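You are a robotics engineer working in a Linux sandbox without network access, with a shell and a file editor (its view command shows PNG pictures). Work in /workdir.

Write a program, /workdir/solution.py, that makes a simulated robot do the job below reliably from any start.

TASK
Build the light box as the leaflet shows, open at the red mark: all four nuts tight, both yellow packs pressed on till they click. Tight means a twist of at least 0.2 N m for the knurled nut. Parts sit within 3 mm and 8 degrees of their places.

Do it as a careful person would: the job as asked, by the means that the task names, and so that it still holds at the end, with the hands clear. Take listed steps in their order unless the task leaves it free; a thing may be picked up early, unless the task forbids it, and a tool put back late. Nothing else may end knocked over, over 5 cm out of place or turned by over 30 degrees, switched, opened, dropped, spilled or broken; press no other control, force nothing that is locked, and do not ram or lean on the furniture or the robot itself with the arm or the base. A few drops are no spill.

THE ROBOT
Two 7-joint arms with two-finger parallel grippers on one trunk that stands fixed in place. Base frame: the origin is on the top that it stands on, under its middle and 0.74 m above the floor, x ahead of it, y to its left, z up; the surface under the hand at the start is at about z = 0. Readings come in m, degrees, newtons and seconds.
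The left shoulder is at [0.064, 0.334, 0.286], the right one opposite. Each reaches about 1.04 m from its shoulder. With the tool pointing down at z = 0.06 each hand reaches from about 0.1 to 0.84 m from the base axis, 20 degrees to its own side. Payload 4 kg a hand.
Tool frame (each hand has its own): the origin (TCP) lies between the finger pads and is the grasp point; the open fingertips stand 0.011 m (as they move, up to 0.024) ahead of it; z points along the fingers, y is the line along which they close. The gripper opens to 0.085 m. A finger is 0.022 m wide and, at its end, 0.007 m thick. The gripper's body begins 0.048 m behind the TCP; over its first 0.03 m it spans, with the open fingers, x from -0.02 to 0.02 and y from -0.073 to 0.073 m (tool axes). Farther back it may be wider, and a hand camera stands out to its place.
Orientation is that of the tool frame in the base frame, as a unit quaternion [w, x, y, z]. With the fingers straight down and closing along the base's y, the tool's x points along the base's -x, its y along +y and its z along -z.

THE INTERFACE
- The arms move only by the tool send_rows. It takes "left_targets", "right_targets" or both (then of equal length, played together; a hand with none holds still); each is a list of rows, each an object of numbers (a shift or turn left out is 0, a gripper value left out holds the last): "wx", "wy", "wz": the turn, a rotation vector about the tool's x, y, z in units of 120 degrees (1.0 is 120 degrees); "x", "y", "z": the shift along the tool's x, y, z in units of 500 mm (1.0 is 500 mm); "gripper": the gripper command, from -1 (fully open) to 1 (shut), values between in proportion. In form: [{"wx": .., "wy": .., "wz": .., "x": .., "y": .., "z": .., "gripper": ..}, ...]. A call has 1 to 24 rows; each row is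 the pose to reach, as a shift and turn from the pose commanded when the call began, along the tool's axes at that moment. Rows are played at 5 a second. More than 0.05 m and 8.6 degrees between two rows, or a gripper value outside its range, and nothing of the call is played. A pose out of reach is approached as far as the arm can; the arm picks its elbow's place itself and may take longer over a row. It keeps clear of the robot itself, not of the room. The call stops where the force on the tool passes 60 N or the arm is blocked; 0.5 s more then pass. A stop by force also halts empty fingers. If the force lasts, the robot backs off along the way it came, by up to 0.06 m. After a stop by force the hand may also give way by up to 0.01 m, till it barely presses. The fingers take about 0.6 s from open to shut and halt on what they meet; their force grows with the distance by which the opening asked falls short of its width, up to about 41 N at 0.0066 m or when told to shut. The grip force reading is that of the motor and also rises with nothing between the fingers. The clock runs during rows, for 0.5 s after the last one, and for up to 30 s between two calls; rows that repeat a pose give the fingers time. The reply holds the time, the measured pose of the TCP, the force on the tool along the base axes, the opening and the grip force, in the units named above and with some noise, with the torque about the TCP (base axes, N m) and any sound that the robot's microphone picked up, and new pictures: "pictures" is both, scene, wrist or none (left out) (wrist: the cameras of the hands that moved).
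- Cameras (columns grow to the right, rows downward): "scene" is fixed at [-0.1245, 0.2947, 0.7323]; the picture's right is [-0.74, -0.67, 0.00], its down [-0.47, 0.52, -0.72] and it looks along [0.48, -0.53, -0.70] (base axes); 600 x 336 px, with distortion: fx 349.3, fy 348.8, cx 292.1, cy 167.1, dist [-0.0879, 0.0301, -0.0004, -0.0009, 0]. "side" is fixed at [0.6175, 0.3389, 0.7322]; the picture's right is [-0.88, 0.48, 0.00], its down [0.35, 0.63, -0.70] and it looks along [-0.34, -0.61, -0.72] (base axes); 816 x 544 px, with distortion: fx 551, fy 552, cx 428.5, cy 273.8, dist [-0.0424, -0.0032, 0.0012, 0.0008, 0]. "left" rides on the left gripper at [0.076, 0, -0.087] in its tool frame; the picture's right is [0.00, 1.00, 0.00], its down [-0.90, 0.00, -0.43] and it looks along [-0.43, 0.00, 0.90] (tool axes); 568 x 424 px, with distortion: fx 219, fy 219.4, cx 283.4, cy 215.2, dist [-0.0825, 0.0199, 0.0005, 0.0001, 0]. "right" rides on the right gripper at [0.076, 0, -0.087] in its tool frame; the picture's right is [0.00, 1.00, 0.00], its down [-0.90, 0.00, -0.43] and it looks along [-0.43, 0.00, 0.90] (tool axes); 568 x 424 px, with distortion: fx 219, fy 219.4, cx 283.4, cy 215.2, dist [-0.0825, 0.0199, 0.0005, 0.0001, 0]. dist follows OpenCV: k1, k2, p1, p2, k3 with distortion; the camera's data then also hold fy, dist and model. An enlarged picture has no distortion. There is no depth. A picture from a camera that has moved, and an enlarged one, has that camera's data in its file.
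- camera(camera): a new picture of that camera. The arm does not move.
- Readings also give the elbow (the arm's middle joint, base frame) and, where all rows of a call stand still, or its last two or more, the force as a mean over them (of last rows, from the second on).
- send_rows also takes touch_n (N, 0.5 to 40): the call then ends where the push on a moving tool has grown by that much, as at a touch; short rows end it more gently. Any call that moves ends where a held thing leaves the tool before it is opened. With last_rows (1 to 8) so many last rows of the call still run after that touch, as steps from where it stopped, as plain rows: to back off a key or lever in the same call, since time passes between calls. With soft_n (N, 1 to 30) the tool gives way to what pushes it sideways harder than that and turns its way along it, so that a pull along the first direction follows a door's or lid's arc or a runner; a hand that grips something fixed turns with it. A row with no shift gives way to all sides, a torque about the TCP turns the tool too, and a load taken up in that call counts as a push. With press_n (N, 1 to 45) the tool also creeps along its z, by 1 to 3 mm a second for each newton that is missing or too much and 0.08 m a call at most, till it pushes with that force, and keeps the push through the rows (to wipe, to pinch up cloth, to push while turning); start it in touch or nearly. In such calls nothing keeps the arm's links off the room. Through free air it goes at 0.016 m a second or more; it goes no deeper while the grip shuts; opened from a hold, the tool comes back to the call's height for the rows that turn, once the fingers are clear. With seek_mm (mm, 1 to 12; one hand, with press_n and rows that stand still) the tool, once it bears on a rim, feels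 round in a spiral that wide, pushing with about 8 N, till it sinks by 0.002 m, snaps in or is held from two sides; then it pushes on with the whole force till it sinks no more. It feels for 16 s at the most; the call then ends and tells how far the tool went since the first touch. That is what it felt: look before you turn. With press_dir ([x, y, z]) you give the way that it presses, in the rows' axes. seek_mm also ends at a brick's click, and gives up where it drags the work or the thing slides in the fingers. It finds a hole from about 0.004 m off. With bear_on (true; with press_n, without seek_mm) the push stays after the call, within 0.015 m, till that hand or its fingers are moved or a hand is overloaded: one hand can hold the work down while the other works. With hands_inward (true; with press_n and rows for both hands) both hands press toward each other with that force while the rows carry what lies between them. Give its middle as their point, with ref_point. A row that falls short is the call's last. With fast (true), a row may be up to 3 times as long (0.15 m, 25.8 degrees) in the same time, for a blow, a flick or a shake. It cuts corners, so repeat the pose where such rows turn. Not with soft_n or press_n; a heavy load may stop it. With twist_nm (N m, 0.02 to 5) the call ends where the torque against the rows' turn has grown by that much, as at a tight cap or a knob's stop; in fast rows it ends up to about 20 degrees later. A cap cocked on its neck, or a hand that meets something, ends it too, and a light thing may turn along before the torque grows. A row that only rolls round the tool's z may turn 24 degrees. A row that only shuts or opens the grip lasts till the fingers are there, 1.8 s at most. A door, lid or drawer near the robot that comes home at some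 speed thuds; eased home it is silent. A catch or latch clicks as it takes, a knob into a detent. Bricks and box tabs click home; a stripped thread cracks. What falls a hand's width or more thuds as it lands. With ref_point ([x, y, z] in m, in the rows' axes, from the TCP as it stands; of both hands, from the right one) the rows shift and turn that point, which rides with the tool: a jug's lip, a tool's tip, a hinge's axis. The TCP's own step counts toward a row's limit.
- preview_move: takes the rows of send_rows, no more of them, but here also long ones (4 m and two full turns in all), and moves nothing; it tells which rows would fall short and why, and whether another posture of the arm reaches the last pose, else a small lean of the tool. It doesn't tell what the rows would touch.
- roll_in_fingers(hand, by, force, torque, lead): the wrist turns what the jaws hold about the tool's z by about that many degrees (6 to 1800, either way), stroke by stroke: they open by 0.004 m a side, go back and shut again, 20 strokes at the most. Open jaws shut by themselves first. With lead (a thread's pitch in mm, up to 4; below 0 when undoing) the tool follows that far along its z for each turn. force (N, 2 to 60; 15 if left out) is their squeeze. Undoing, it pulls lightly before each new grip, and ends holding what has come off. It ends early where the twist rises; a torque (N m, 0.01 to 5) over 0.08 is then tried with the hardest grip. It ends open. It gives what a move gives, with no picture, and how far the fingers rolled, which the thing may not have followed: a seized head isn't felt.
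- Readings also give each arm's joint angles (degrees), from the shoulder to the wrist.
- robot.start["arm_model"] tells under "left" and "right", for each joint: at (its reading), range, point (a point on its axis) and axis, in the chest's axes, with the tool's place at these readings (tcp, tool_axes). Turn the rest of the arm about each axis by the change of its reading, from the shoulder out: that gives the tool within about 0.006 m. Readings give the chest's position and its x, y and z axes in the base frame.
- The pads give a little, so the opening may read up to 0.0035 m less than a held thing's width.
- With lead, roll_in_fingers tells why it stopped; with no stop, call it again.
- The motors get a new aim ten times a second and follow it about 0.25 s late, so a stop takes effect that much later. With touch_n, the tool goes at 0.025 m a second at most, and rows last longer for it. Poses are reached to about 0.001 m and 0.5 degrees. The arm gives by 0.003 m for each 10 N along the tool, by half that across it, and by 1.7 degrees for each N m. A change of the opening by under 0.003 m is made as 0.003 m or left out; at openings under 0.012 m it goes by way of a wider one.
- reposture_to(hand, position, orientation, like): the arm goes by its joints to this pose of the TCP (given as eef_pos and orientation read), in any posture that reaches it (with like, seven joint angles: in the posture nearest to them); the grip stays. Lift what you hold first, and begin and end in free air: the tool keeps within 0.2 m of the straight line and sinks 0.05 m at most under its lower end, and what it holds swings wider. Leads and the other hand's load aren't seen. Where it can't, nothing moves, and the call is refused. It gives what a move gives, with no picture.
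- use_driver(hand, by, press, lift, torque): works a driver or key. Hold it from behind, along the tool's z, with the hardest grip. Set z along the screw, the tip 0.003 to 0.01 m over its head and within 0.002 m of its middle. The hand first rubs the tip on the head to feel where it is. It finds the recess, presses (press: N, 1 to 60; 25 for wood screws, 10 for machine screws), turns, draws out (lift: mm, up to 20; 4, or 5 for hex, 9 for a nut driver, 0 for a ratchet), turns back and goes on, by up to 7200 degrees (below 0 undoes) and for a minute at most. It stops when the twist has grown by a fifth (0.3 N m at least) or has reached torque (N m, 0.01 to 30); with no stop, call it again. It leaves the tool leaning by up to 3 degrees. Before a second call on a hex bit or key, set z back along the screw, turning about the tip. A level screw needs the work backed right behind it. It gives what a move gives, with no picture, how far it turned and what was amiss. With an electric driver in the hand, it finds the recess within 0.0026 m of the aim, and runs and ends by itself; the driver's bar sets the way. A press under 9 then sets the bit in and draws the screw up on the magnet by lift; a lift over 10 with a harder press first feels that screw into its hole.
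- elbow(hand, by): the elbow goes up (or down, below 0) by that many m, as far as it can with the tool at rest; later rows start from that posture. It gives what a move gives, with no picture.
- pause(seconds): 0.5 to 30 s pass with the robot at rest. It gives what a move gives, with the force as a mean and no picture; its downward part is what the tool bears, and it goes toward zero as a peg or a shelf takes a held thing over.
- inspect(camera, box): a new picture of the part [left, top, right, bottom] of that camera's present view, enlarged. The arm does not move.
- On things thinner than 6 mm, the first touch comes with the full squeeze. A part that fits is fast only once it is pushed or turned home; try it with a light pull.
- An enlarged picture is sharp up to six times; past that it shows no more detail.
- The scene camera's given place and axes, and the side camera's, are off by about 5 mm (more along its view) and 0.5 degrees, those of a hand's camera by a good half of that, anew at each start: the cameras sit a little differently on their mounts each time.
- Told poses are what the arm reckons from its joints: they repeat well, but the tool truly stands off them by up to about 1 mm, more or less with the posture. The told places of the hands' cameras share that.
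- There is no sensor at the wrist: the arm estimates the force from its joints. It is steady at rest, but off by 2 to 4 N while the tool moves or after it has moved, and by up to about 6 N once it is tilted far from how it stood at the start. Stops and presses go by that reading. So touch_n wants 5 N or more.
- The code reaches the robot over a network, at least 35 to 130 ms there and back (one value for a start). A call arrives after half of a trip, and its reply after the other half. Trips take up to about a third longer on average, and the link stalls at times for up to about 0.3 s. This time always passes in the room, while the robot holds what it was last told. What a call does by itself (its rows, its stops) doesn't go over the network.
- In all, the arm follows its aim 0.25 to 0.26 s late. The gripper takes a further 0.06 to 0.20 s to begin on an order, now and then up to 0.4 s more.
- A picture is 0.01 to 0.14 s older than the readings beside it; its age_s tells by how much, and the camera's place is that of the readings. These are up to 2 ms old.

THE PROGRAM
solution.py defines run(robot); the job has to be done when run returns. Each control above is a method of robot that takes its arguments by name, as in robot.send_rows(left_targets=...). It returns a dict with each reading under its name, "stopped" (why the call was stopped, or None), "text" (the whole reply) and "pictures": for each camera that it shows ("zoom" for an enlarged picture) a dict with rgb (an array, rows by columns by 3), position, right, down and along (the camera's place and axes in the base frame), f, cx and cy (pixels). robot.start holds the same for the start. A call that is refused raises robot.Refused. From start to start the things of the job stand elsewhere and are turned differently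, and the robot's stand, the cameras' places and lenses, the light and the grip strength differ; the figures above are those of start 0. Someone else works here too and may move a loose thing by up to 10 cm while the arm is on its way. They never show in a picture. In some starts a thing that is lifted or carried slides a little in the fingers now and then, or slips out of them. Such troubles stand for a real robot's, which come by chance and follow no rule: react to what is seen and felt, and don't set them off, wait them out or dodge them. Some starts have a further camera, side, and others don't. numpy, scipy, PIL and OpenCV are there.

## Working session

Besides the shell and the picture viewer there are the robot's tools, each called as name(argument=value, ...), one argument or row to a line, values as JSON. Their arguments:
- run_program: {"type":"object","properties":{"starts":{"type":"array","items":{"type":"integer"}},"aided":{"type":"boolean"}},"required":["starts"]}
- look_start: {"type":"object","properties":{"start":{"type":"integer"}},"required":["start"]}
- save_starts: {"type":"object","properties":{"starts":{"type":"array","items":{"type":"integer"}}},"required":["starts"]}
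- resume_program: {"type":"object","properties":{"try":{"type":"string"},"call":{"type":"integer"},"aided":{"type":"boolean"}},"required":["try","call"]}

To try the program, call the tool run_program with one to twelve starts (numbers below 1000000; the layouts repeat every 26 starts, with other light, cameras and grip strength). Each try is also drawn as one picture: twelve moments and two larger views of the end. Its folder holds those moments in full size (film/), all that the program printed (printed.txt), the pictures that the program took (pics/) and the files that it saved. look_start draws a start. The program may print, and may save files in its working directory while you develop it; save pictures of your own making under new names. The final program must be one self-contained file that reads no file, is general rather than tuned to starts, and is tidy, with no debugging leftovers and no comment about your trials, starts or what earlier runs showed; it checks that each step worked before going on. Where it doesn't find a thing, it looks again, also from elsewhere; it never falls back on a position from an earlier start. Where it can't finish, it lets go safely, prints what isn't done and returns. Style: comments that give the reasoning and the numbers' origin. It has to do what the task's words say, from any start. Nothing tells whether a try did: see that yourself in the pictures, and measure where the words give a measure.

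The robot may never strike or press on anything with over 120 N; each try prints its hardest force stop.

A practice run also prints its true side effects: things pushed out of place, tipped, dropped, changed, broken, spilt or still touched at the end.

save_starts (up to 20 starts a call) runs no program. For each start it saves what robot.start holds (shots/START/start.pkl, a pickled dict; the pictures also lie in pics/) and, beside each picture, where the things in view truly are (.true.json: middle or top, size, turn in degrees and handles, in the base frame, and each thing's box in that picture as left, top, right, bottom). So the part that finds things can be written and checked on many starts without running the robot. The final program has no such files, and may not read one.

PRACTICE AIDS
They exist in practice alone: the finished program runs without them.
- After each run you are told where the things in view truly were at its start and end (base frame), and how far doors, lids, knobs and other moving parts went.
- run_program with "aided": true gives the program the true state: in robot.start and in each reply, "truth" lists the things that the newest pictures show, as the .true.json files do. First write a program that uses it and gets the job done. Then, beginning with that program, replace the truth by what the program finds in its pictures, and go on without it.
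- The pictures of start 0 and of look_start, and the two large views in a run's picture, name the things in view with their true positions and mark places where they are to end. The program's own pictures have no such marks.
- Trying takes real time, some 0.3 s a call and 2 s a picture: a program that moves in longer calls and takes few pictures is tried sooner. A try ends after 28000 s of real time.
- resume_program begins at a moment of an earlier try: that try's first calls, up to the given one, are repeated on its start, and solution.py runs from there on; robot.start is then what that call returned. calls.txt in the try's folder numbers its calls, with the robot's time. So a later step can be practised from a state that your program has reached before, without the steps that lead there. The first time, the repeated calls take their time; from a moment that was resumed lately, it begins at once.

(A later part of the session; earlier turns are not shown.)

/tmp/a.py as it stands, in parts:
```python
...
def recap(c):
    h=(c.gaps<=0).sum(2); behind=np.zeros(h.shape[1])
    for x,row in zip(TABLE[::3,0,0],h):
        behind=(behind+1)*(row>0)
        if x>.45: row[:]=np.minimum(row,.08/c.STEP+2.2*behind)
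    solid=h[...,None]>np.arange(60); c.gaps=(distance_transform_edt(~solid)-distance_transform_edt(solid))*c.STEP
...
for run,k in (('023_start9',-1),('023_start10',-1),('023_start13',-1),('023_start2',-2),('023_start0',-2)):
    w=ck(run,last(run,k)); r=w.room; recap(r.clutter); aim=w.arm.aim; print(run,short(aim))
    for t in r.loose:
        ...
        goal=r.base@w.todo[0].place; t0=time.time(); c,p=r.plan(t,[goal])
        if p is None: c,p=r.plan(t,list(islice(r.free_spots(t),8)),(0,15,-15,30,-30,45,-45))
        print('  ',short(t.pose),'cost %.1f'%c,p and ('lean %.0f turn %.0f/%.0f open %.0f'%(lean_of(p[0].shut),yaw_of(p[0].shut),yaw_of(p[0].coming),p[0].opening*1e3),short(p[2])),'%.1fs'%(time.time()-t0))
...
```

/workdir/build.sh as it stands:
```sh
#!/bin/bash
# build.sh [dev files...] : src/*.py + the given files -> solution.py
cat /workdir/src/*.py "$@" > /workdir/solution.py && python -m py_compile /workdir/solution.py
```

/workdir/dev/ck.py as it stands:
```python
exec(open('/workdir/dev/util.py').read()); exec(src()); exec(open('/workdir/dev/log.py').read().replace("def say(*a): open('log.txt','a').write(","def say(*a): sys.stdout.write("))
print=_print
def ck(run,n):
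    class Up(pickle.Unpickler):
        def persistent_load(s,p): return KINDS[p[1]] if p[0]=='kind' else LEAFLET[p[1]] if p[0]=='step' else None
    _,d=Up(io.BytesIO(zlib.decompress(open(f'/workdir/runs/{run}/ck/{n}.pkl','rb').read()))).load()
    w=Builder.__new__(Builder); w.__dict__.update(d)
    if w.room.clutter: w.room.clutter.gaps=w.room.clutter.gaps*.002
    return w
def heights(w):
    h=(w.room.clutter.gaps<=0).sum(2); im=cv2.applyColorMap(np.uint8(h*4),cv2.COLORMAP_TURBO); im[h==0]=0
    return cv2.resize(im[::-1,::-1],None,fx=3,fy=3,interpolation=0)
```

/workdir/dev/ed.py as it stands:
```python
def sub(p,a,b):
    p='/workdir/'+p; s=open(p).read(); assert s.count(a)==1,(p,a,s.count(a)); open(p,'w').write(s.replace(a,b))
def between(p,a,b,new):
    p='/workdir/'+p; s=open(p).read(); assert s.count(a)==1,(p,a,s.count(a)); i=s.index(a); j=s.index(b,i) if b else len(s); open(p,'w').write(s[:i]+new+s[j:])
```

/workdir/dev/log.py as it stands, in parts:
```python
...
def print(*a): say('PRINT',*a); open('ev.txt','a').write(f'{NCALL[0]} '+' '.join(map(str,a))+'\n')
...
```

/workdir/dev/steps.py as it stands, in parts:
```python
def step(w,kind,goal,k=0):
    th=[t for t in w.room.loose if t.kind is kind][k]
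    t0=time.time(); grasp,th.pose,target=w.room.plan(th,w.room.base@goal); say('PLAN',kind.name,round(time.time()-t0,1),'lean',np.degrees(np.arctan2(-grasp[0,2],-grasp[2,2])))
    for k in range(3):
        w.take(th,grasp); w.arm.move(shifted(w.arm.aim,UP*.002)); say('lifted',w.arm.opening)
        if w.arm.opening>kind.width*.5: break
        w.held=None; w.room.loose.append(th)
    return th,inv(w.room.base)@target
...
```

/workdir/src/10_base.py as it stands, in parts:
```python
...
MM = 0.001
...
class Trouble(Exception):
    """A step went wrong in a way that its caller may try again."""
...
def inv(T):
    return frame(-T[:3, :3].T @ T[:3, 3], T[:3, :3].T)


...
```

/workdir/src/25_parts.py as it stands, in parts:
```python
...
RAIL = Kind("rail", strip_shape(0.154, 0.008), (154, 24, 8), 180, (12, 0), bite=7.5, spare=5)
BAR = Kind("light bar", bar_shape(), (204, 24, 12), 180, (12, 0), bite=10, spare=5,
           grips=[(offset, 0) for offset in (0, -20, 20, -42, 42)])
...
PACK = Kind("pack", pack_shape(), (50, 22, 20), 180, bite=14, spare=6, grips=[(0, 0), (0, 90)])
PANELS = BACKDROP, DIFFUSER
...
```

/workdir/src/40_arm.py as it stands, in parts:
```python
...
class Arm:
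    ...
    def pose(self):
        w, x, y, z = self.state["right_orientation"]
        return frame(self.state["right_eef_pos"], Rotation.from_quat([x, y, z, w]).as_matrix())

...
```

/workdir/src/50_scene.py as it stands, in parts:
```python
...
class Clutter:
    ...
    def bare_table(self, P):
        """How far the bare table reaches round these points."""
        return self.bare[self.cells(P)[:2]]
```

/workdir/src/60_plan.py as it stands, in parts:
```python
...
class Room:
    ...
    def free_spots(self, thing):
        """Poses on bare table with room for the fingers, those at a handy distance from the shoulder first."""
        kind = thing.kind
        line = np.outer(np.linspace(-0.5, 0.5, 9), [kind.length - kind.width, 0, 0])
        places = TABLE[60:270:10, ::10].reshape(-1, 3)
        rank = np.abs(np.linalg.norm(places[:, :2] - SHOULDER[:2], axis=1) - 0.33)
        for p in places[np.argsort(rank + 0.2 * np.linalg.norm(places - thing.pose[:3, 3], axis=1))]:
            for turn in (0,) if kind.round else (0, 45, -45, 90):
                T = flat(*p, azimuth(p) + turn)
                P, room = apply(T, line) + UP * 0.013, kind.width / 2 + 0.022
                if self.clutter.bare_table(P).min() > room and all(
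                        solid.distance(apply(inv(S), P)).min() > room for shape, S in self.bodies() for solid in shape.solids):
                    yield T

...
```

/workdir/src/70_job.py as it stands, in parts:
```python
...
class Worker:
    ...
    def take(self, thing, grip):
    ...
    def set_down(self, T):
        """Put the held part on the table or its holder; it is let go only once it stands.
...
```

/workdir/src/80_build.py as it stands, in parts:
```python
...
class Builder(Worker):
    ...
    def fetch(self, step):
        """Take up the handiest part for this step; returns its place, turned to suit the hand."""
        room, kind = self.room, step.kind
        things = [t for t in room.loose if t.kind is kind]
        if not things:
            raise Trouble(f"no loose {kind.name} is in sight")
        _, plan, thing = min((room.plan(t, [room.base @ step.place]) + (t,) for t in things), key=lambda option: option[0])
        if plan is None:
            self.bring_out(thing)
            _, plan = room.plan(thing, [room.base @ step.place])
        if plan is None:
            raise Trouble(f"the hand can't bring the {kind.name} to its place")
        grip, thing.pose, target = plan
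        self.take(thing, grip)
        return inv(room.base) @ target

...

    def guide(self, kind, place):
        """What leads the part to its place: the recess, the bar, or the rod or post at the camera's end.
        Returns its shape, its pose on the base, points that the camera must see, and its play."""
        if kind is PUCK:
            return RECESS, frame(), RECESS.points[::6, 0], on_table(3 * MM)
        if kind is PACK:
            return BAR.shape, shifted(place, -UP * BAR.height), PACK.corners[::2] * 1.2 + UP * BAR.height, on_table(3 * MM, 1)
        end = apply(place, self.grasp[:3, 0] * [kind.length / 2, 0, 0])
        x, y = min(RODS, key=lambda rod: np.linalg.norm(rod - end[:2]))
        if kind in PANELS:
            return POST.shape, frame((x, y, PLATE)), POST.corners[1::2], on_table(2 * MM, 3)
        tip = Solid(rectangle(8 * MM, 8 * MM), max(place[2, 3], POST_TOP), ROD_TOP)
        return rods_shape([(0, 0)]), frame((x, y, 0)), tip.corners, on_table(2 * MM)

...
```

```bash
cd /workdir && python - <<'EOF'
exec(open('dev/ed.py').read())
between('src/80_build.py',"        _, plan, thing = min(","    def guide",'''        goals = [room.base @ step.place]
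        cost, plan, thing = min((room.plan(t, goals) + (t,) for t in things), key=lambda option: option[0])
        if cost > 12 and kind not in PANELS and self.bring_out(thing, cost - 4):
            cost, plan = room.plan(thing, goals)
        if plan is None:
            raise Trouble(f"the hand can't get at the {kind.name}")
        grip, thing.pose, target = plan
        self.take(thing, grip)
        return inv(room.base) @ target

    def bring_out(self, thing, worth):
        """Move a part from a tight corner to open table in whatever grip it allows, if that costs less than worth."""
        skews = range(-45, 46, 15) if thing.kind in (RAIL, BAR, PACK) and thing.pose[2, 3] < 5 * MM else (0,)
        cost, plan = self.room.plan(thing, list(islice(self.room.free_spots(thing), 8)), skews)
        if cost < worth:
            grip, thing.pose, target = plan
            self.take(thing, grip)
            self.set_down(target)
        return cost < worth

''')
s=open('/tmp/a.py').read()
s=s.replace("recap(r.clutter); aim","recap(r.clutter); r.wall-=.008; aim").replace("if p is None: c,p=","if c>12: print('direct',c); c,p=")
open('/tmp/a.py','w').write(s)
EOF
python /tmp/a.py
```

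```text
023_start9 [480.8 47.7 219.1 12.9°]
   [117.6 -251.9 0.0 121.9°] cost 7.0 ('lean 36 turn 90/90 open 62', '[479.6 -42.7 144.0 89.4°]') 0.0s
    via [124.0 -247.9 220.9 31.9°]
    via [472.0 -42.6 220.9 179.4°]
   [327.2 -246.4 0.0 120.6°] cost 3.7 ('lean -0 turn 0/0 open 34', '[479.6 -42.7 144.0 89.4°]') 0.1s
    via [327.2 -246.4 219.0 -59.4°]
    via [479.6 -42.7 219.0 89.4°]
023_start10 [274.8 -300.7 350.0 0.0°]
direct 29.015971044822678
   [216.6 -386.9 0.0 0.7°] cost 8.0 ('lean 30 turn 0/30 open 57', '[380.0 -360.0 0.0 39.6°]') 0.4s
    via [223.5 -382.8 221.3 30.7°]
    via [386.2 -354.9 221.3 39.6°]
023_start13 [227.7 -466.2 350.0 0.0°]
   [164.2 -387.3 0.0 94.8°] cost 7.7 ('lean 24 turn 0/0 open 34', '[359.2 -235.6 132.0 103.0°]') 0.1s
    via [168.3 -435.6 221.4 -85.2°]
    via [348.3 -188.4 221.4 103.0°]
023_start2 [360.7 -233.7 219.0 -6.1°]
direct inf
   [264.7 -608.9 0.0 110.2°] cost 12.7 ('lean 30 turn 0/-45 open 77', '[300.0 -540.0 0.0 3.8°]') 1.1s
    via [268.1 -601.6 221.3 65.2°]
    via [308.0 -539.5 221.3 3.8°]
023_start0 [487.5 -222.6 221.2 176.6°]
   [58.4 -471.0 0.0 8.3°] cost 8.3 ('lean 48 turn 0/0 open 34', '[361.9 -216.3 144.0 86.7°]') 0.1s
    via [70.2 -469.3 219.2 8.3°]
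    via [362.6 -204.4 219.2 86.7°]
```

```bash
cd /workdir && python - <<'EOF'
exec(open('dev/ed.py').read())
sub('src/60_plan.py',"if self.clutter.bare_table(P).min() > room and all(","if P[:, 1].min() > self.wall + 0.09 and self.clutter.bare_table(P).min() > room and all(")
EOF
python /tmp/a.py | grep cost; ./build.sh dev/log.py
```

```text
   [117.6 -251.9 0.0 121.9°] cost 7.0 ('lean 36 turn 90/90 open 62', '[479.6 -42.7 144.0 89.4°]') 0.0s
   [327.2 -246.4 0.0 120.6°] cost 3.7 ('lean -0 turn 0/0 open 34', '[479.6 -42.7 144.0 89.4°]') 0.1s
   [216.6 -386.9 0.0 0.7°] cost 7.8 ('lean 30 turn 0/30 open 57', '[380.0 -340.0 0.0 -1.8°]') 0.3s
   [164.2 -387.3 0.0 94.8°] cost 7.7 ('lean 24 turn 0/0 open 34', '[359.2 -235.6 132.0 103.0°]') 0.1s
   [264.7 -608.9 0.0 110.2°] cost 12.7 ('lean 30 turn 0/-45 open 77', '[300.0 -540.0 0.0 3.8°]') 1.2s
   [58.4 -471.0 0.0 8.3°] cost 8.3 ('lean 48 turn 0/0 open 34', '[361.9 -216.3 144.0 86.7°]') 0.1s
```

run_program(
  starts=[2,3,9,10,13,1,4,6],
  aided=true,
)

```text
start 2: the program ran to its end; ended at 1555 s after 539 calls; force stops 0; side effects: none; picture: runs/025_start2/film.png
truly, at the start (base frame, m): light box base middle [0.424, -0.24, 0.078], turned 84.0 degrees; grooved post middle [0.492, -0.413, 0.065], turned -103.0 degrees; grooved post middle [0.477, -0.481, 0.065], turned -103.0 degrees; grooved post middle [0.43, -0.399, 0.065], turned -103.0 degrees; grooved post middle [0.415, -0.467, 0.065], turned -103.0 degrees; diffuser panel middle [0.388, 0.0, 0.059], turned -87.0 degrees; diffuser panel middle [0.428, 0.002, 0.059], turned -87.0 degrees; backdrop panel middle [0.468, 0.004, 0.059], turned -87.0 degrees; sample puck middle [0.346, -0.577, 0.012], turned -131.0 degrees; top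 rail middle [0.258, 0.006, 0.016], turned -97.0 degrees; light bar middle [0.171, -0.139, 0.008], turned 81.0 degrees; top rail middle [0.314, 0.0, 0.016], turned -97.0 degrees; light bar middle [0.154, -0.452, 0.008], turned -81.0 degrees; knurled nut middle [0.288, -0.359, 0.008], turned -35.0 degrees; knurled nut middle [0.222, -0.394, 0.008], turned 129.0 degrees; knurled nut middle [0.274, -0.414, 0.008], turned 87.0 degrees
truly, at the end (base frame, m): light box base middle [0.424, -0.24, 0.078], turned 84.0 degrees; grooved post middle [0.35, -0.322, 0.069], turned 174.0 degrees; grooved post middle [0.369, -0.143, 0.069], turned -96.0 degrees; grooved post middle [0.48, -0.336, 0.069], turned -96.0 degrees; grooved post middle [0.498, -0.157, 0.069], turned -6.0 degrees; diffuser panel middle [0.434, -0.149, 0.068], turned 174.0 degrees; diffuser panel middle [0.416, -0.329, 0.068], turned 174.0 degrees; backdrop panel middle [0.36, -0.233, 0.068], turned -96.0 degrees; sample puck middle [0.424, -0.24, 0.02], turned -166.0 degrees; top rail middle [0.434, -0.15, 0.128], turned 174.0 degrees; light bar middle [0.36, -0.234, 0.14], turned 84.0 degrees; top rail middle [0.415, -0.33, 0.128], turned 174.0 degrees; light bar middle [0.489, -0.247, 0.14], turned 84.0 degrees; knurled nut middle [0.302, -0.369, 0.008], turned 112.0 degrees; knurled nut middle [0.369, -0.144, 0.152], turned 176.0 degrees; knurled nut middle [0.48, -0.336, 0.152], turned 158.0 degrees
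left 3 calls 537 t 1555.1 events 10

start 3: the program ran to its end; ended at 433 s after 210 calls; force stops 0; side effects: none; picture: runs/025_start3/film.png
truly, at the start (base frame, m): light box base middle [0.42, -0.216, 0.078], turned 90.0 degrees; grooved post middle [0.488, -0.448, 0.065], turned -95.0 degrees; grooved post middle [0.482, -0.518, 0.065], turned -95.0 degrees; grooved post middle [0.424, -0.442, 0.065], turned -95.0 degrees; grooved post middle [0.418, -0.512, 0.065], turned -95.0 degrees; diffuser panel middle [0.403, 0.031, 0.059], turned -102.0 degrees; diffuser panel middle [0.442, 0.022, 0.059], turned -102.0 degrees; backdrop panel middle [0.481, 0.014, 0.059], turned -102.0 degrees; sample puck middle [0.28, -0.591, 0.012], turned 50.0 degrees; top rail middle [0.218, 0.016, 0.016], turned -129.0 degrees; light bar middle [0.243, -0.234, 0.02], turned -86.0 degrees; top rail middle [0.261, -0.02, 0.016], turned -129.0 degrees; light bar middle [0.145, -0.285, 0.008], turned 88.0 degrees; knurled nut middle [0.257, -0.495, 0.008], turned 3.0 degrees; knurled nut middle [0.433, -0.37, 0.008], turned -154.0 degrees; knurled nut middle [0.258, -0.395, 0.008], turned -167.0 degrees
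truly, at the end (base frame, m): light box base middle [0.42, -0.216, 0.078], turned 90.0 degrees; grooved post middle [0.486, -0.306, 0.069], turned -90.0 degrees; grooved post middle [0.354, -0.127, 0.069], turned -90.0 degrees; grooved post middle [0.485, -0.126, 0.069], turned -90.0 degrees; grooved post middle [0.355, -0.307, 0.069], turned -90.0 degrees; diffuser panel middle [0.403, 0.031, 0.059], turned -102.0 degrees; diffuser panel middle [0.442, 0.022, 0.059], turned -102.0 degrees; backdrop panel middle [0.48, 0.013, 0.059], turned -102.0 degrees; sample puck middle [0.42, -0.217, 0.02], turned 5.0 degrees; top rail middle [0.218, 0.016, 0.016], turned -129.0 degrees; light bar middle [0.243, -0.234, 0.02], turned -86.0 degrees; top rail middle [0.261, -0.02, 0.016], turned -129.0 degrees; light bar middle [0.145, -0.285, 0.008], turned 88.0 degrees; knurled nut middle [0.116, -0.426, 0.008], turned 112.0 degrees; knurled nut middle [0.257, -0.495, 0.008], turned 3.0 degrees; knurled nut middle [0.433, -0.37, 0.008], turned -154.0 degrees
left 13 calls 208 t 417.1 events 5

start 9: the program ran to its end; ended at 743 s after 389 calls; force stops 0; side effects: none; picture: runs/025_start9/film.png
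truly, at the start (base frame, m): light box base middle [0.415, -0.042, 0.078], turned -90.0 degrees; grooved post middle [0.471, -0.183, 0.065], turned -86.0 degrees; grooved post middle [0.476, -0.253, 0.065], turned -86.0 degrees; grooved post middle [0.407, -0.188, 0.065], turned -86.0 degrees; grooved post middle [0.413, -0.258, 0.065], turned -86.0 degrees; diffuser panel middle [0.378, 0.231, 0.059], turned -100.0 degrees; diffuser panel middle [0.417, 0.224, 0.059], turned -100.0 degrees; backdrop panel middle [0.456, 0.217, 0.059], turned -100.0 degrees; sample puck middle [0.507, -0.387, 0.012], turned -165.0 degrees; top rail middle [0.19, 0.212, 0.016], turned -92.0 degrees; light bar middle [0.238, -0.005, 0.02], turned -94.0 degrees; top rail middle [0.246, 0.21, 0.016], turned -92.0 degrees; light bar middle [0.292, -0.008, 0.02], turned -94.0 degrees; knurled nut middle [0.19, -0.179, 0.008], turned -151.0 degrees; knurled nut middle [0.077, -0.117, 0.008], turned 176.0 degrees; knurled nut middle [0.271, -0.219, 0.008], turned -174.0 degrees
truly, at the end (base frame, m): light box base middle [0.415, -0.042, 0.078], turned -90.0 degrees; grooved post middle [0.481, 0.048, 0.069], turned 180.0 degrees; grooved post middle [0.35, 0.048, 0.069], turned 0.0 degrees; grooved post middle [0.48, -0.132, 0.069], turned 0.0 degrees; grooved post middle [0.35, -0.131, 0.069], turned -90.0 degrees; diffuser panel middle [0.378, 0.228, 0.068], turned -100.0 degrees; diffuser panel middle [0.417, 0.224, 0.059], turned -100.0 degrees; backdrop panel middle [0.481, -0.041, 0.068], turned 90.0 degrees; sample puck middle [0.415, -0.042, 0.02], turned 164.0 degrees; top rail middle [0.19, 0.212, 0.016], turned -92.0 degrees; light bar middle [0.238, -0.005, 0.02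], turned -94.0 degrees; top rail middle [0.246, 0.21, 0.016], turned -92.0 degrees; light bar middle [0.292, -0.008, 0.02], turned -94.0 degrees; knurled nut middle [0.19, -0.179, 0.008], turned -151.0 degrees; knurled nut middle [0.077, -0.117, 0.008], turned 176.0 degrees; knurled nut middle [0.271, -0.219, 0.008], turned -174.0 degrees
left 12 calls 387 t 742.9 events 12

start 10: the program ran to its end; ended at 1713 s after 549 calls; force stops 0; side effects: none; picture: runs/025_start10/film.png
truly, at the start (base frame, m): light box base middle [0.426, -0.014, 0.078], turned -93.0 degrees; grooved post middle [0.494, -0.184, 0.065], turned -92.0 degrees; grooved post middle [0.491, -0.254, 0.065], turned -92.0 degrees; grooved post middle [0.43, -0.181, 0.065], turned -92.0 degrees; grooved post middle [0.428, -0.251, 0.065], turned -92.0 degrees; diffuser panel middle [0.386, 0.237, 0.059], turned -87.0 degrees; diffuser panel middle [0.426, 0.239, 0.059], turned -87.0 degrees; backdrop panel middle [0.466, 0.241, 0.059], turned -87.0 degrees; sample puck middle [0.048, -0.204, 0.012], turned -53.0 degrees; top rail middle [0.262, 0.211, 0.016], turned -81.0 degrees; light bar middle [0.237, 0.015, 0.02], turned -103.0 degrees; top rail middle [0.317, 0.22, 0.016], turned -81.0 degrees; light bar middle [0.151, 0.065, 0.008], turned -97.0 degrees; knurled nut middle [0.142, -0.079, 0.008], turned 28.0 degrees; knurled nut middle [0.251, -0.318, 0.008], turned -17.0 degrees; knurled nut middle [0.358, -0.281, 0.008], turned 132.0 degrees
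truly, at the end (base frame, m): light box base middle [0.426, -0.014, 0.078], turned -93.0 degrees; grooved post middle [0.496, 0.072, 0.069], turned -93.0 degrees; grooved post middle [0.366, 0.078, 0.069], turned -4.0 degrees; grooved post middle [0.487, -0.108, 0.069], turned -3.0 degrees; grooved post middle [0.357, -0.101, 0.069], turned -93.0 degrees; diffuser panel middle [0.422, -0.105, 0.068], turned 177.0 degrees; diffuser panel middle [0.431, 0.075, 0.068], turned 177.0 degrees; backdrop panel middle [0.492, -0.018, 0.068], turned -93.0 degrees; sample puck middle [0.427, -0.015, 0.02], turned -11.0 degrees; top rail middle [0.422, -0.104, 0.128], turned 177.0 degrees; light bar middle [0.492, -0.018, 0.14], turned -93.0 degrees; top rail middle [0.431, 0.075, 0.128], turned 177.0 degrees; light bar middle [0.362, -0.012, 0.14], turned -93.0 degrees; knurled nut middle [0.357, -0.101, 0.152], turned -3.0 degrees; knurled nut middle [0.496, 0.072, 0.152], turned 41.0 degrees; knurled nut middle [0.366, 0.079, 0.152], turned -174.0 degrees
left 0 calls 547 t 1712.3 events 0

start 13: the program ran to its end; ended at 550 s after 237 calls; force stops 0; side effects: none; picture: runs/025_start13/film.png
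truly, at the start (base frame, m): light box base middle [0.42, -0.22, 0.078], turned -77.0 degrees; grooved post middle [0.483, -0.427, 0.065], turned -100.0 degrees; grooved post middle [0.47, -0.496, 0.065], turned -100.0 degrees; grooved post middle [0.42, -0.415, 0.065], turned -100.0 degrees; grooved post middle [0.407, -0.484, 0.065], turned -100.0 degrees; diffuser panel middle [0.416, 0.037, 0.059], turned -87.0 degrees; diffuser panel middle [0.456, 0.04, 0.059], turned -87.0 degrees; backdrop panel middle [0.495, 0.042, 0.059], turned -87.0 degrees; sample puck middle [0.137, -0.193, 0.012], turned 98.0 degrees; top rail middle [0.155, -0.049, 0.016], turned -67.0 degrees; light bar middle [0.23, -0.23, 0.02], turned -90.0 degrees; top rail middle [0.207, -0.027, 0.016], turned -67.0 degrees; light bar middle [0.162, -0.387, 0.008], turned -85.0 degrees; knurled nut middle [0.23, -0.427, 0.008], turned -79.0 degrees; knurled nut middle [0.225, -0.544, 0.008], turned 121.0 degrees; knurled nut middle [0.285, -0.384, 0.008], turned -39.0 degrees
truly, at the end (base frame, m): light box base middle [0.421, -0.22, 0.078], turned -77.0 degrees; grooved post middle [0.378, -0.323, 0.069], turned -77.0 degrees; grooved post middle [0.504, -0.294, 0.069], turned -167.0 degrees; grooved post middle [0.337, -0.147, 0.069], turned -77.0 degrees; grooved post middle [0.463, -0.119, 0.069], turned -77.0 degrees; diffuser panel middle [0.416, 0.037, 0.059], turned -87.0 degrees; diffuser panel middle [0.456, 0.04, 0.059], turned -87.0 degrees; backdrop panel middle [0.501, 0.066, 0.07], turned -87.0 degrees; sample puck middle [0.42, -0.22, 0.02], turned 141.0 degrees; top rail middle [0.155, -0.049, 0.016], turned -67.0 degrees; light bar middle [0.23, -0.23, 0.02],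 turned -90.0 degrees; top rail middle [0.207, -0.027, 0.016], turned -67.0 degrees; light bar middle [0.162, -0.387, 0.008], turned -85.0 degrees; knurled nut middle [0.23, -0.427, 0.008], turned -79.0 degrees; knurled nut middle [0.225, -0.544, 0.008], turned 121.0 degrees; knurled nut middle [0.285, -0.384, 0.008], turned -39.0 degrees
left 13 calls 235 t 549.0 events 8

start 1: the program ran to its end; ended at 901 s after 504 calls; force stops 0; side effects: box post3 is still touched; picture: runs/025_start1/film.png
truly, at the start (base frame, m): light box base middle [0.414, -0.236, 0.078], turned -87.0 degrees; grooved post middle [0.472, -0.42, 0.065], turned -90.0 degrees; grooved post middle [0.472, -0.49, 0.065], turned -90.0 degrees; grooved post middle [0.408, -0.42, 0.065], turned -90.0 degrees; grooved post middle [0.408, -0.49, 0.065], turned -90.0 degrees; diffuser panel middle [0.416, 0.013, 0.059], turned -86.0 degrees; diffuser panel middle [0.456, 0.015, 0.059], turned -86.0 degrees; backdrop panel middle [0.496, 0.018, 0.059], turned -86.0 degrees; sample puck middle [0.598, -0.515, 0.012], turned -166.0 degrees; top rail middle [0.253, 0.055, 0.016], turned -90.0 degrees; light bar middle [0.212, -0.214, 0.02], turned -69.0 degrees; top rail middle [0.309, 0.054, 0.016], turned -90.0 degrees; light bar middle [0.263, -0.195, 0.02], turned -69.0 degrees; knurled nut middle [0.143, -0.374, 0.008], turned 174.0 degrees; knurled nut middle [0.196, -0.423, 0.008], turned -49.0 degrees; knurled nut middle [0.255, -0.363, 0.008], turned -104.0 degrees
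truly, at the end (base frame, m): light box base middle [0.413, -0.236, 0.078], turned -87.0 degrees; grooved post middle [0.373, -0.262, 0.026], turned 176.0 degrees; grooved post middle [0.353, -0.33, 0.093], turned -87.0 degrees; grooved post middle [0.344, -0.149, 0.069], turned -87.0 degrees; grooved post middle [0.352, -0.331, 0.218], turned -87.0 degrees; diffuser panel middle [0.416, 0.013, 0.059], turned -86.0 degrees; diffuser panel middle [0.456, 0.015, 0.059], turned -86.0 degrees; backdrop panel middle [0.496, 0.018, 0.059], turned -86.0 degrees; sample puck middle [0.414, -0.237, 0.02], turned 170.0 degrees; top rail middle [0.253, 0.055, 0.016], turned -90.0 degrees; light bar middle [0.212, -0.214, 0.02], turned -69.0 degrees; top rail middle [0.309, 0.054, 0.016], turned -90.0 degrees; light bar middle [0.263, -0.195, 0.02], turned -69.0 degrees; knurled nut middle [0.143, -0.374, 0.008], turned 174.0 degrees; knurled nut middle [0.196, -0.423, 0.008], turned -49.0 degrees; knurled nut middle [0.255, -0.363, 0.008], turned -104.0 degrees
left 16 calls 502 t 901.2 events 12

start 4: the program ran to its end; ended at 1187 s after 535 calls; force stops 0; side effects: box nut1 is still touched; picture: runs/025_start4/film.png
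truly, at the start (base frame, m): light box base middle [0.358, -0.296, 0.078], turned -87.0 degrees; grooved post middle [0.431, -0.448, 0.065], turned -75.0 degrees; grooved post middle [0.449, -0.516, 0.065], turned -75.0 degrees; grooved post middle [0.369, -0.465, 0.065], turned -75.0 degrees; grooved post middle [0.388, -0.533, 0.065], turned -75.0 degrees; diffuser panel middle [0.36, -0.064, 0.059], turned -79.0 degrees; diffuser panel middle [0.399, -0.057, 0.059], turned -79.0 degrees; backdrop panel middle [0.438, -0.049, 0.059], turned -79.0 degrees; sample puck middle [0.307, -0.627, 0.012], turned 115.0 degrees; top rail middle [0.191, 0.002, 0.016], turned -130.0 degrees; light bar middle [0.164, -0.272, 0.02], turned -79.0 degrees; top rail middle [0.234, -0.033, 0.016], turned -130.0 degrees; light bar middle [0.217, -0.261, 0.02], turned -79.0 degrees; knurled nut middle [0.058, -0.481, 0.008], turned 103.0 degrees; knurled nut middle [0.175, -0.424, 0.008], turned -73.0 degrees; knurled nut middle [0.239, -0.433, 0.008], turned -107.0 degrees
truly, at the end (base frame, m): light box base middle [0.358, -0.296, 0.078], turned -87.0 degrees; grooved post middle [0.417, -0.202, 0.069], turned 3.0 degrees; grooved post middle [0.298, -0.389, 0.069], turned -88.0 degrees; grooved post middle [0.288, -0.21, 0.069], turned -87.0 degrees; grooved post middle [0.427, -0.382, 0.069], turned 3.0 degrees; diffuser panel middle [0.363, -0.386, 0.068], turned -177.0 degrees; diffuser panel middle [0.353, -0.207, 0.068], turned -177.0 degrees; backdrop panel middle [0.423, -0.292, 0.068], turned -87.0 degrees; sample puck middle [0.356, -0.297, 0.024], turned -130.0 degrees; top rail middle [0.354, -0.206, 0.128], turned -177.0 degrees; light bar middle [0.423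, -0.293, 0.14], turned -87.0 degrees; top rail middle [0.363, -0.386, 0.128], turned -177.0 degrees; light bar middle [0.293, -0.3, 0.14], turned -87.0 degrees; knurled nut middle [0.058, -0.481, 0.008], turned 103.0 degrees; knurled nut middle [0.299, -0.39, 0.174], turned -120.0 degrees; knurled nut middle [0.298, -0.389, 0.158], turned 18.0 degrees
left 5 calls 533 t 1186.5 events 19

start 6: the program ran to its end; ended at 1624 s after 513 calls; force stops 0; side effects: none; picture: runs/025_start6/film.png
truly, at the start (base frame, m): light box base middle [0.424, -0.13, 0.078], turned -94.0 degrees; grooved post middle [0.5, -0.298, 0.065], turned -92.0 degrees; grooved post middle [0.497, -0.368, 0.065], turned -92.0 degrees; grooved post middle [0.436, -0.295, 0.065], turned -92.0 degrees; grooved post middle [0.433, -0.365, 0.065], turned -92.0 degrees; diffuser panel middle [0.406, 0.107, 0.059], turned -99.0 degrees; diffuser panel middle [0.446, 0.101, 0.059], turned -99.0 degrees; backdrop panel middle [0.486, 0.095, 0.059], turned -99.0 degrees; sample puck middle [0.43, -0.468, 0.012], turned 145.0 degrees; top rail middle [0.196, 0.091, 0.016], turned -52.0 degrees; light bar middle [0.234, -0.106, 0.02], turned -94.0 degrees; top rail middle [0.241, 0.125, 0.016], turned -52.0 degrees; light bar middle [0.14, -0.165, 0.008], turned -116.0 degrees; knurled nut middle [0.287, -0.218, 0.008], turned 164.0 degrees; knurled nut middle [0.121, -0.406, 0.008], turned -94.0 degrees; knurled nut middle [0.234, -0.254, 0.008], turned -31.0 degrees
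truly, at the end (base frame, m): light box base middle [0.424, -0.13, 0.078], turned -95.0 degrees; grooved post middle [0.496, -0.046, 0.069], turned 86.0 degrees; grooved post middle [0.366, -0.035, 0.069], turned -5.0 degrees; grooved post middle [0.482, -0.225, 0.069], turned -95.0 degrees; grooved post middle [0.352, -0.215, 0.069], turned -95.0 degrees; diffuser panel middle [0.417, -0.22, 0.068], turned 175.0 degrees; diffuser panel middle [0.431, -0.041, 0.068], turned 175.0 degrees; backdrop panel middle [0.49, -0.135, 0.068], turned -95.0 degrees; sample puck middle [0.423, -0.13, 0.02], turned 141.0 degrees; top rail middle [0.417, -0.22, 0.128], turned 175.0 degrees; light bar middle [0.489, -0.136, 0.14], turned -94.0 degrees; top rail middle [0.431, -0.04, 0.128], turned 176.0 degrees; light bar middle [0.359, -0.126, 0.14], turned -95.0 degrees; knurled nut middle [0.481, -0.225, 0.152], turned 101.0 degrees; knurled nut middle [0.496, -0.046, 0.152], turned -32.0 degrees; knurled nut middle [0.352, -0.215, 0.152], turned 58.0 degrees
left 0 calls 511 t 1623.9 events 0
```

```bash
cd /workdir; for s in 2 3 9 13 1 4; do echo "== $s"; cut -c1-160 runs/025_start$s/ev.txt; done; cat dev/cl.sh
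```

```text
== 2
323 nut: the part slipped out of the jaws
457 nut: the part slipped out of the jaws
   odd knurled nut tilt 180 [0.302, -0.369, 0.008]
477 nut: the nut isn't where it was
   odd knurled nut tilt 180 [0.302, -0.369, 0.008]
497 nut: the nut isn't where it was
   odd knurled nut tilt 180 [0.302, -0.369, 0.008]
517 nut: the nut isn't where it was
   odd knurled nut tilt 180 [0.302, -0.369, 0.008]
537 nut: the nut isn't where it was
== 3
155 backdrop: the part slipped out of the jaws
169 backdrop: the hand can't get at the backdrop
182 backdrop: the hand can't get at the backdrop
195 backdrop: the hand can't get at the backdrop
208 backdrop: the hand can't get at the backdrop
== 9
143 backdrop: the hand can't get at the backdrop
157 backdrop: the hand can't get at the backdrop
171 backdrop: the hand can't get at the backdrop
270 diffuser: the diffuser doesn't go into its place
   odd diffuser panel tilt 11 [0.379, 0.228, 0.068]
303 diffuser: the fingers met something at the diffuser
   odd diffuser panel tilt 11 [0.379, 0.228, 0.068]
330 diffuser: the fingers met something at the diffuser
   odd diffuser panel tilt 11 [0.379, 0.228, 0.068]
358 diffuser: the fingers met something at the diffuser
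   odd diffuser panel tilt 11 [0.378, 0.228, 0.068]
387 diffuser: the fingers met something at the diffuser
== 13
142 backdrop: the hand can't get at the backdrop
181 backdrop: the backdrop went into its grooves askew
   odd backdrop panel tilt 10 [0.501, 0.066, 0.07]
203 backdrop: no loose backdrop is in sight
   odd backdrop panel tilt 10 [0.501, 0.066, 0.07]
219 backdrop: no loose backdrop is in sight
   odd backdrop panel tilt 10 [0.501, 0.066, 0.07]
235 backdrop: no loose backdrop is in sight
== 1
31 puck: the puck isn't where it was
80 post: the part slipped out of the jaws
   odd grooved post tilt 90 [0.372, -0.263, 0.026]
144 post: the post isn't seen in its place
   odd grooved post tilt 90 [0.372, -0.263, 0.026]
232 post: the post doesn't go into its place
   odd grooved post tilt 90 [0.372, -0.263, 0.026]
320 post: the post doesn't go into its place
   odd grooved post tilt 90 [0.372, -0.263, 0.026]
414 post: the post doesn't go into its place
   odd grooved post tilt 90 [0.372, -0.262, 0.026]
502 post: the post doesn't go into its place
== 4
41 puck: the part slipped out of the jaws
   odd sample puck tilt 170 [0.356, -0.297, 0.024]
58 puck: no loose puck is in sight
   odd sample puck tilt 170 [0.356, -0.297, 0.024]
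170 backdrop: the hand can't get at the backdrop
   odd sample puck tilt 170 [0.356, -0.297, 0.024]
400 nut: the part slipped out of the jaws
   odd sample puck tilt 170 [0.356, -0.297, 0.024]
   odd knurled nut tilt 180 [0.229, -0.485, 0.008]
420 nut: the nut isn't where it was
   odd sample puck tilt 170 [0.356, -0.297, 0.024]
   odd knurled nut tilt 180 [0.229, -0.485, 0.008]
441 nut: the nut isn't where it was
   odd sample puck tilt 170 [0.356, -0.297, 0.024]
   odd knurled nut tilt 180 [0.229, -0.485, 0.008]
477 nut: the nut isn't seen in its place
   odd sample puck tilt 170 [0.356, -0.297, 0.024]
   odd knurled nut tilt 180 [0.298, -0.389, 0.158]
533 nut: the nut doesn't go into its place
#!/bin/bash
# cl.sh RUN FROM TO : log lines between two call numbers
awk -v a=$2 -v b=$3 '{ if ($1 ~ /^[0-9]+$/) n=$1; if (n>=a && n<=b) print }' /workdir/runs/$1/log.txt | sed -e 's/right joints allow[^|]*|//' -e 's/left_mean[^|]*| right_mean[^|]*|//' -e 's/stopped in row \([0-9]*\) (right hand): the force on the tool changed.*; the/TOUCH \1/' | cut -c1-${4:-170}
```

```bash
cd /workdir && for a in "2 318 323" "2 452 457" "3 148 155" "1 74 80" "4 36 41" "4 395 400"; do set -- $a; echo "== $a"; dev/cl.sh 025_start$1 $2 $3 150 | grep -v "FIT\|CHECK"; done
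```

```text
== 2 318 323
319 send 3 touch_n=8 t 575.6 p 265.4 -466.5 45.7 F [1.4, 1.0, -0.8] w 38.1 0.1  
320 send 5 touch_n=8 t 577.1 p 265.0 -466.3 27.8 F [0.4, 0.3, -1.2] w 38.1 0.1  
321 send 1 grip 1.00 t 578.3 p 264.9 -466.3 27.8 F [0.2, 0.3, -1.0] w 26.5 47.5  
322 send 4  t 579.6 p 264.9 -466.5 57.9 F [-0.5, -0.2, -0.8] w 26.5 47.9  
323 send 12  t 582.0 p 265.1 -467.2 185.4 F [0.7, 1.1, -0.2] w 0.0 38.0 stopped in row 10 (right hand): the held thing left the tool; the commanded po
PRINT nut: the part slipped out of the jaws
== 2 452 457
452 send 3 touch_n=8 t 1376.2 p 289.1 -363.4 47.1 F [1.2, 0.8, -0.9] w 38.9 0.1  
453 send 5 touch_n=8 t 1377.8 p 289.6 -363.5 28.7 F [0.6, 1.0, -0.6] w 38.9 0.0  
454 send 1 grip 1.00 t 1378.7 p 289.5 -363.4 28.7 F [0.9, 0.1, -1.7] w 25.7 48.0  
455 send 4  t 1380.1 p 288.8 -363.4 58.9 F [1.2, 2.9, -1.8] w 25.7 48.1  
456 send 11  t 1382.9 p 289.0 -363.5 224.1 F [2.2, 0.6, -1.5] w 25.7 47.6  
457 repo 0  t 1385.4 p 290.3 -358.0 216.9 F [0.5, 1.2, -1.3] w 0.0 37.9 stopped (right hand): the held thing left the tool; the commanded pose is now 
PRINT nut: the part slipped out of the jaws
== 3 148 155
148 send 4  t 284.9 p 484.3 33.8 218.9 F [0.0, 2.0, -1.3] w 27.2 0.0  
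149 send 3 touch_n=12 t 287.6 p 484.3 33.5 166.8 F [-0.1, 2.4, -1.7] w 27.2 0.1  
151 send 3 touch_n=8 t 289.4 p 487.7 33.3 141.7 F [-0.4, 0.6, -1.5] w 27.2 0.0  
152 send 12 touch_n=8 t 292.4 p 487.3 32.8 94.5 F [0.8, 0.7, -2.0] w 27.2 0.1  
153 send 1 grip 1.00 t 293.5 p 487.4 32.8 94.5 F [1.2, 0.8, -1.9] w 2.7 31.9  
154 send 4  t 294.8 p 487.4 32.6 124.2 F [0.3, 0.3, -1.6] w 2.7 31.8  
155 send 11  t 296.1 p 487.6 32.4 183.1 F [0.7, 0.3, -2.2] w 0.0 26.0 stopped in row 5 (right hand): the held thing left the tool; the commanded pose 
PRINT backdrop: the part slipped out of the jaws
== 1 74 80
75 send 3 touch_n=8 t 192.7 p 471.2 -420.5 148.5 F [0.8, 0.3, -0.1] w 38.4 0.1  
76 send 10 touch_n=8 t 195.3 p 470.9 -420.4 111.7 F [0.8, 1.2, 0.7] w 38.4 0.1  
77 send 1 grip 1.00 t 196.4 p 470.8 -420.4 111.5 F [0.8, 1.1, 1.0] w 24.0 45.9  
78 send 4  t 197.8 p 471.2 -420.5 142.0 F [0.7, 0.8, -1.2] w 24.0 45.1  
79 send 11  t 200.6 p 471.2 -420.6 296.5 F [1.9, 1.3, -2.0] w 24.0 45.6  
80 repo 0  t 203.5 p 340.7 -157.7 297.5 F [1.4, 2.1, -0.4] w 0.0 33.9 stopped (right hand): the held thing left the tool; the commanded pose is now th
PRINT post: the part slipped out of the jaws
== 4 36 41
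36 repo 0  t 107.1 p 360.2 -296.0 226.1 F [-1.1, -0.4, -1.6] w 49.6 39.7  
  GAUGE (0.7 -0.0 -0.1 -0.1 -0.1 -0.0) TRUE-EST (-0.1 0.1 -0.0) tilt 0
40 send 1  t 108.3 p 359.5 -296.8 225.9 F [-0.6, -0.2, -0.7] w 49.6 39.2  
41 send 9 touch_n=12 t 111.9 p 359.4 -296.2 148.5 F [-1.2, -1.6, 0.7] w 13.1 2.9 stopped in row 5 (right hand): the held thing left the tool; the comm
PRINT puck: the part slipped out of the jaws
== 4 395 400
396 send 3 touch_n=8 t 960.7 p 237.2 -436.8 47.3 F [-2.6, -0.6, 0.2] w 38.7 0.0  
397 send 5 touch_n=8 t 962.3 p 237.4 -436.9 28.6 F [-1.1, -1.1, -0.3] w 38.7 0.0  
398 send 1 grip 1.00 t 963.5 p 237.4 -436.9 28.7 F [-0.6, -0.9, 0.0] w 25.6 41.1  
399 send 4  t 964.8 p 237.2 -437.0 59.0 F [-1.4, -0.5, -1.9] w 25.6 40.6  
400 send 11  t 966.3 p 236.8 -437.4 126.7 F [-2.7, -1.0, -1.8] w 0.0 32.8 stopped in row 5 (right hand): the held thing left the tool; the commanded p
PRINT nut: the part slipped out of the jaws
```

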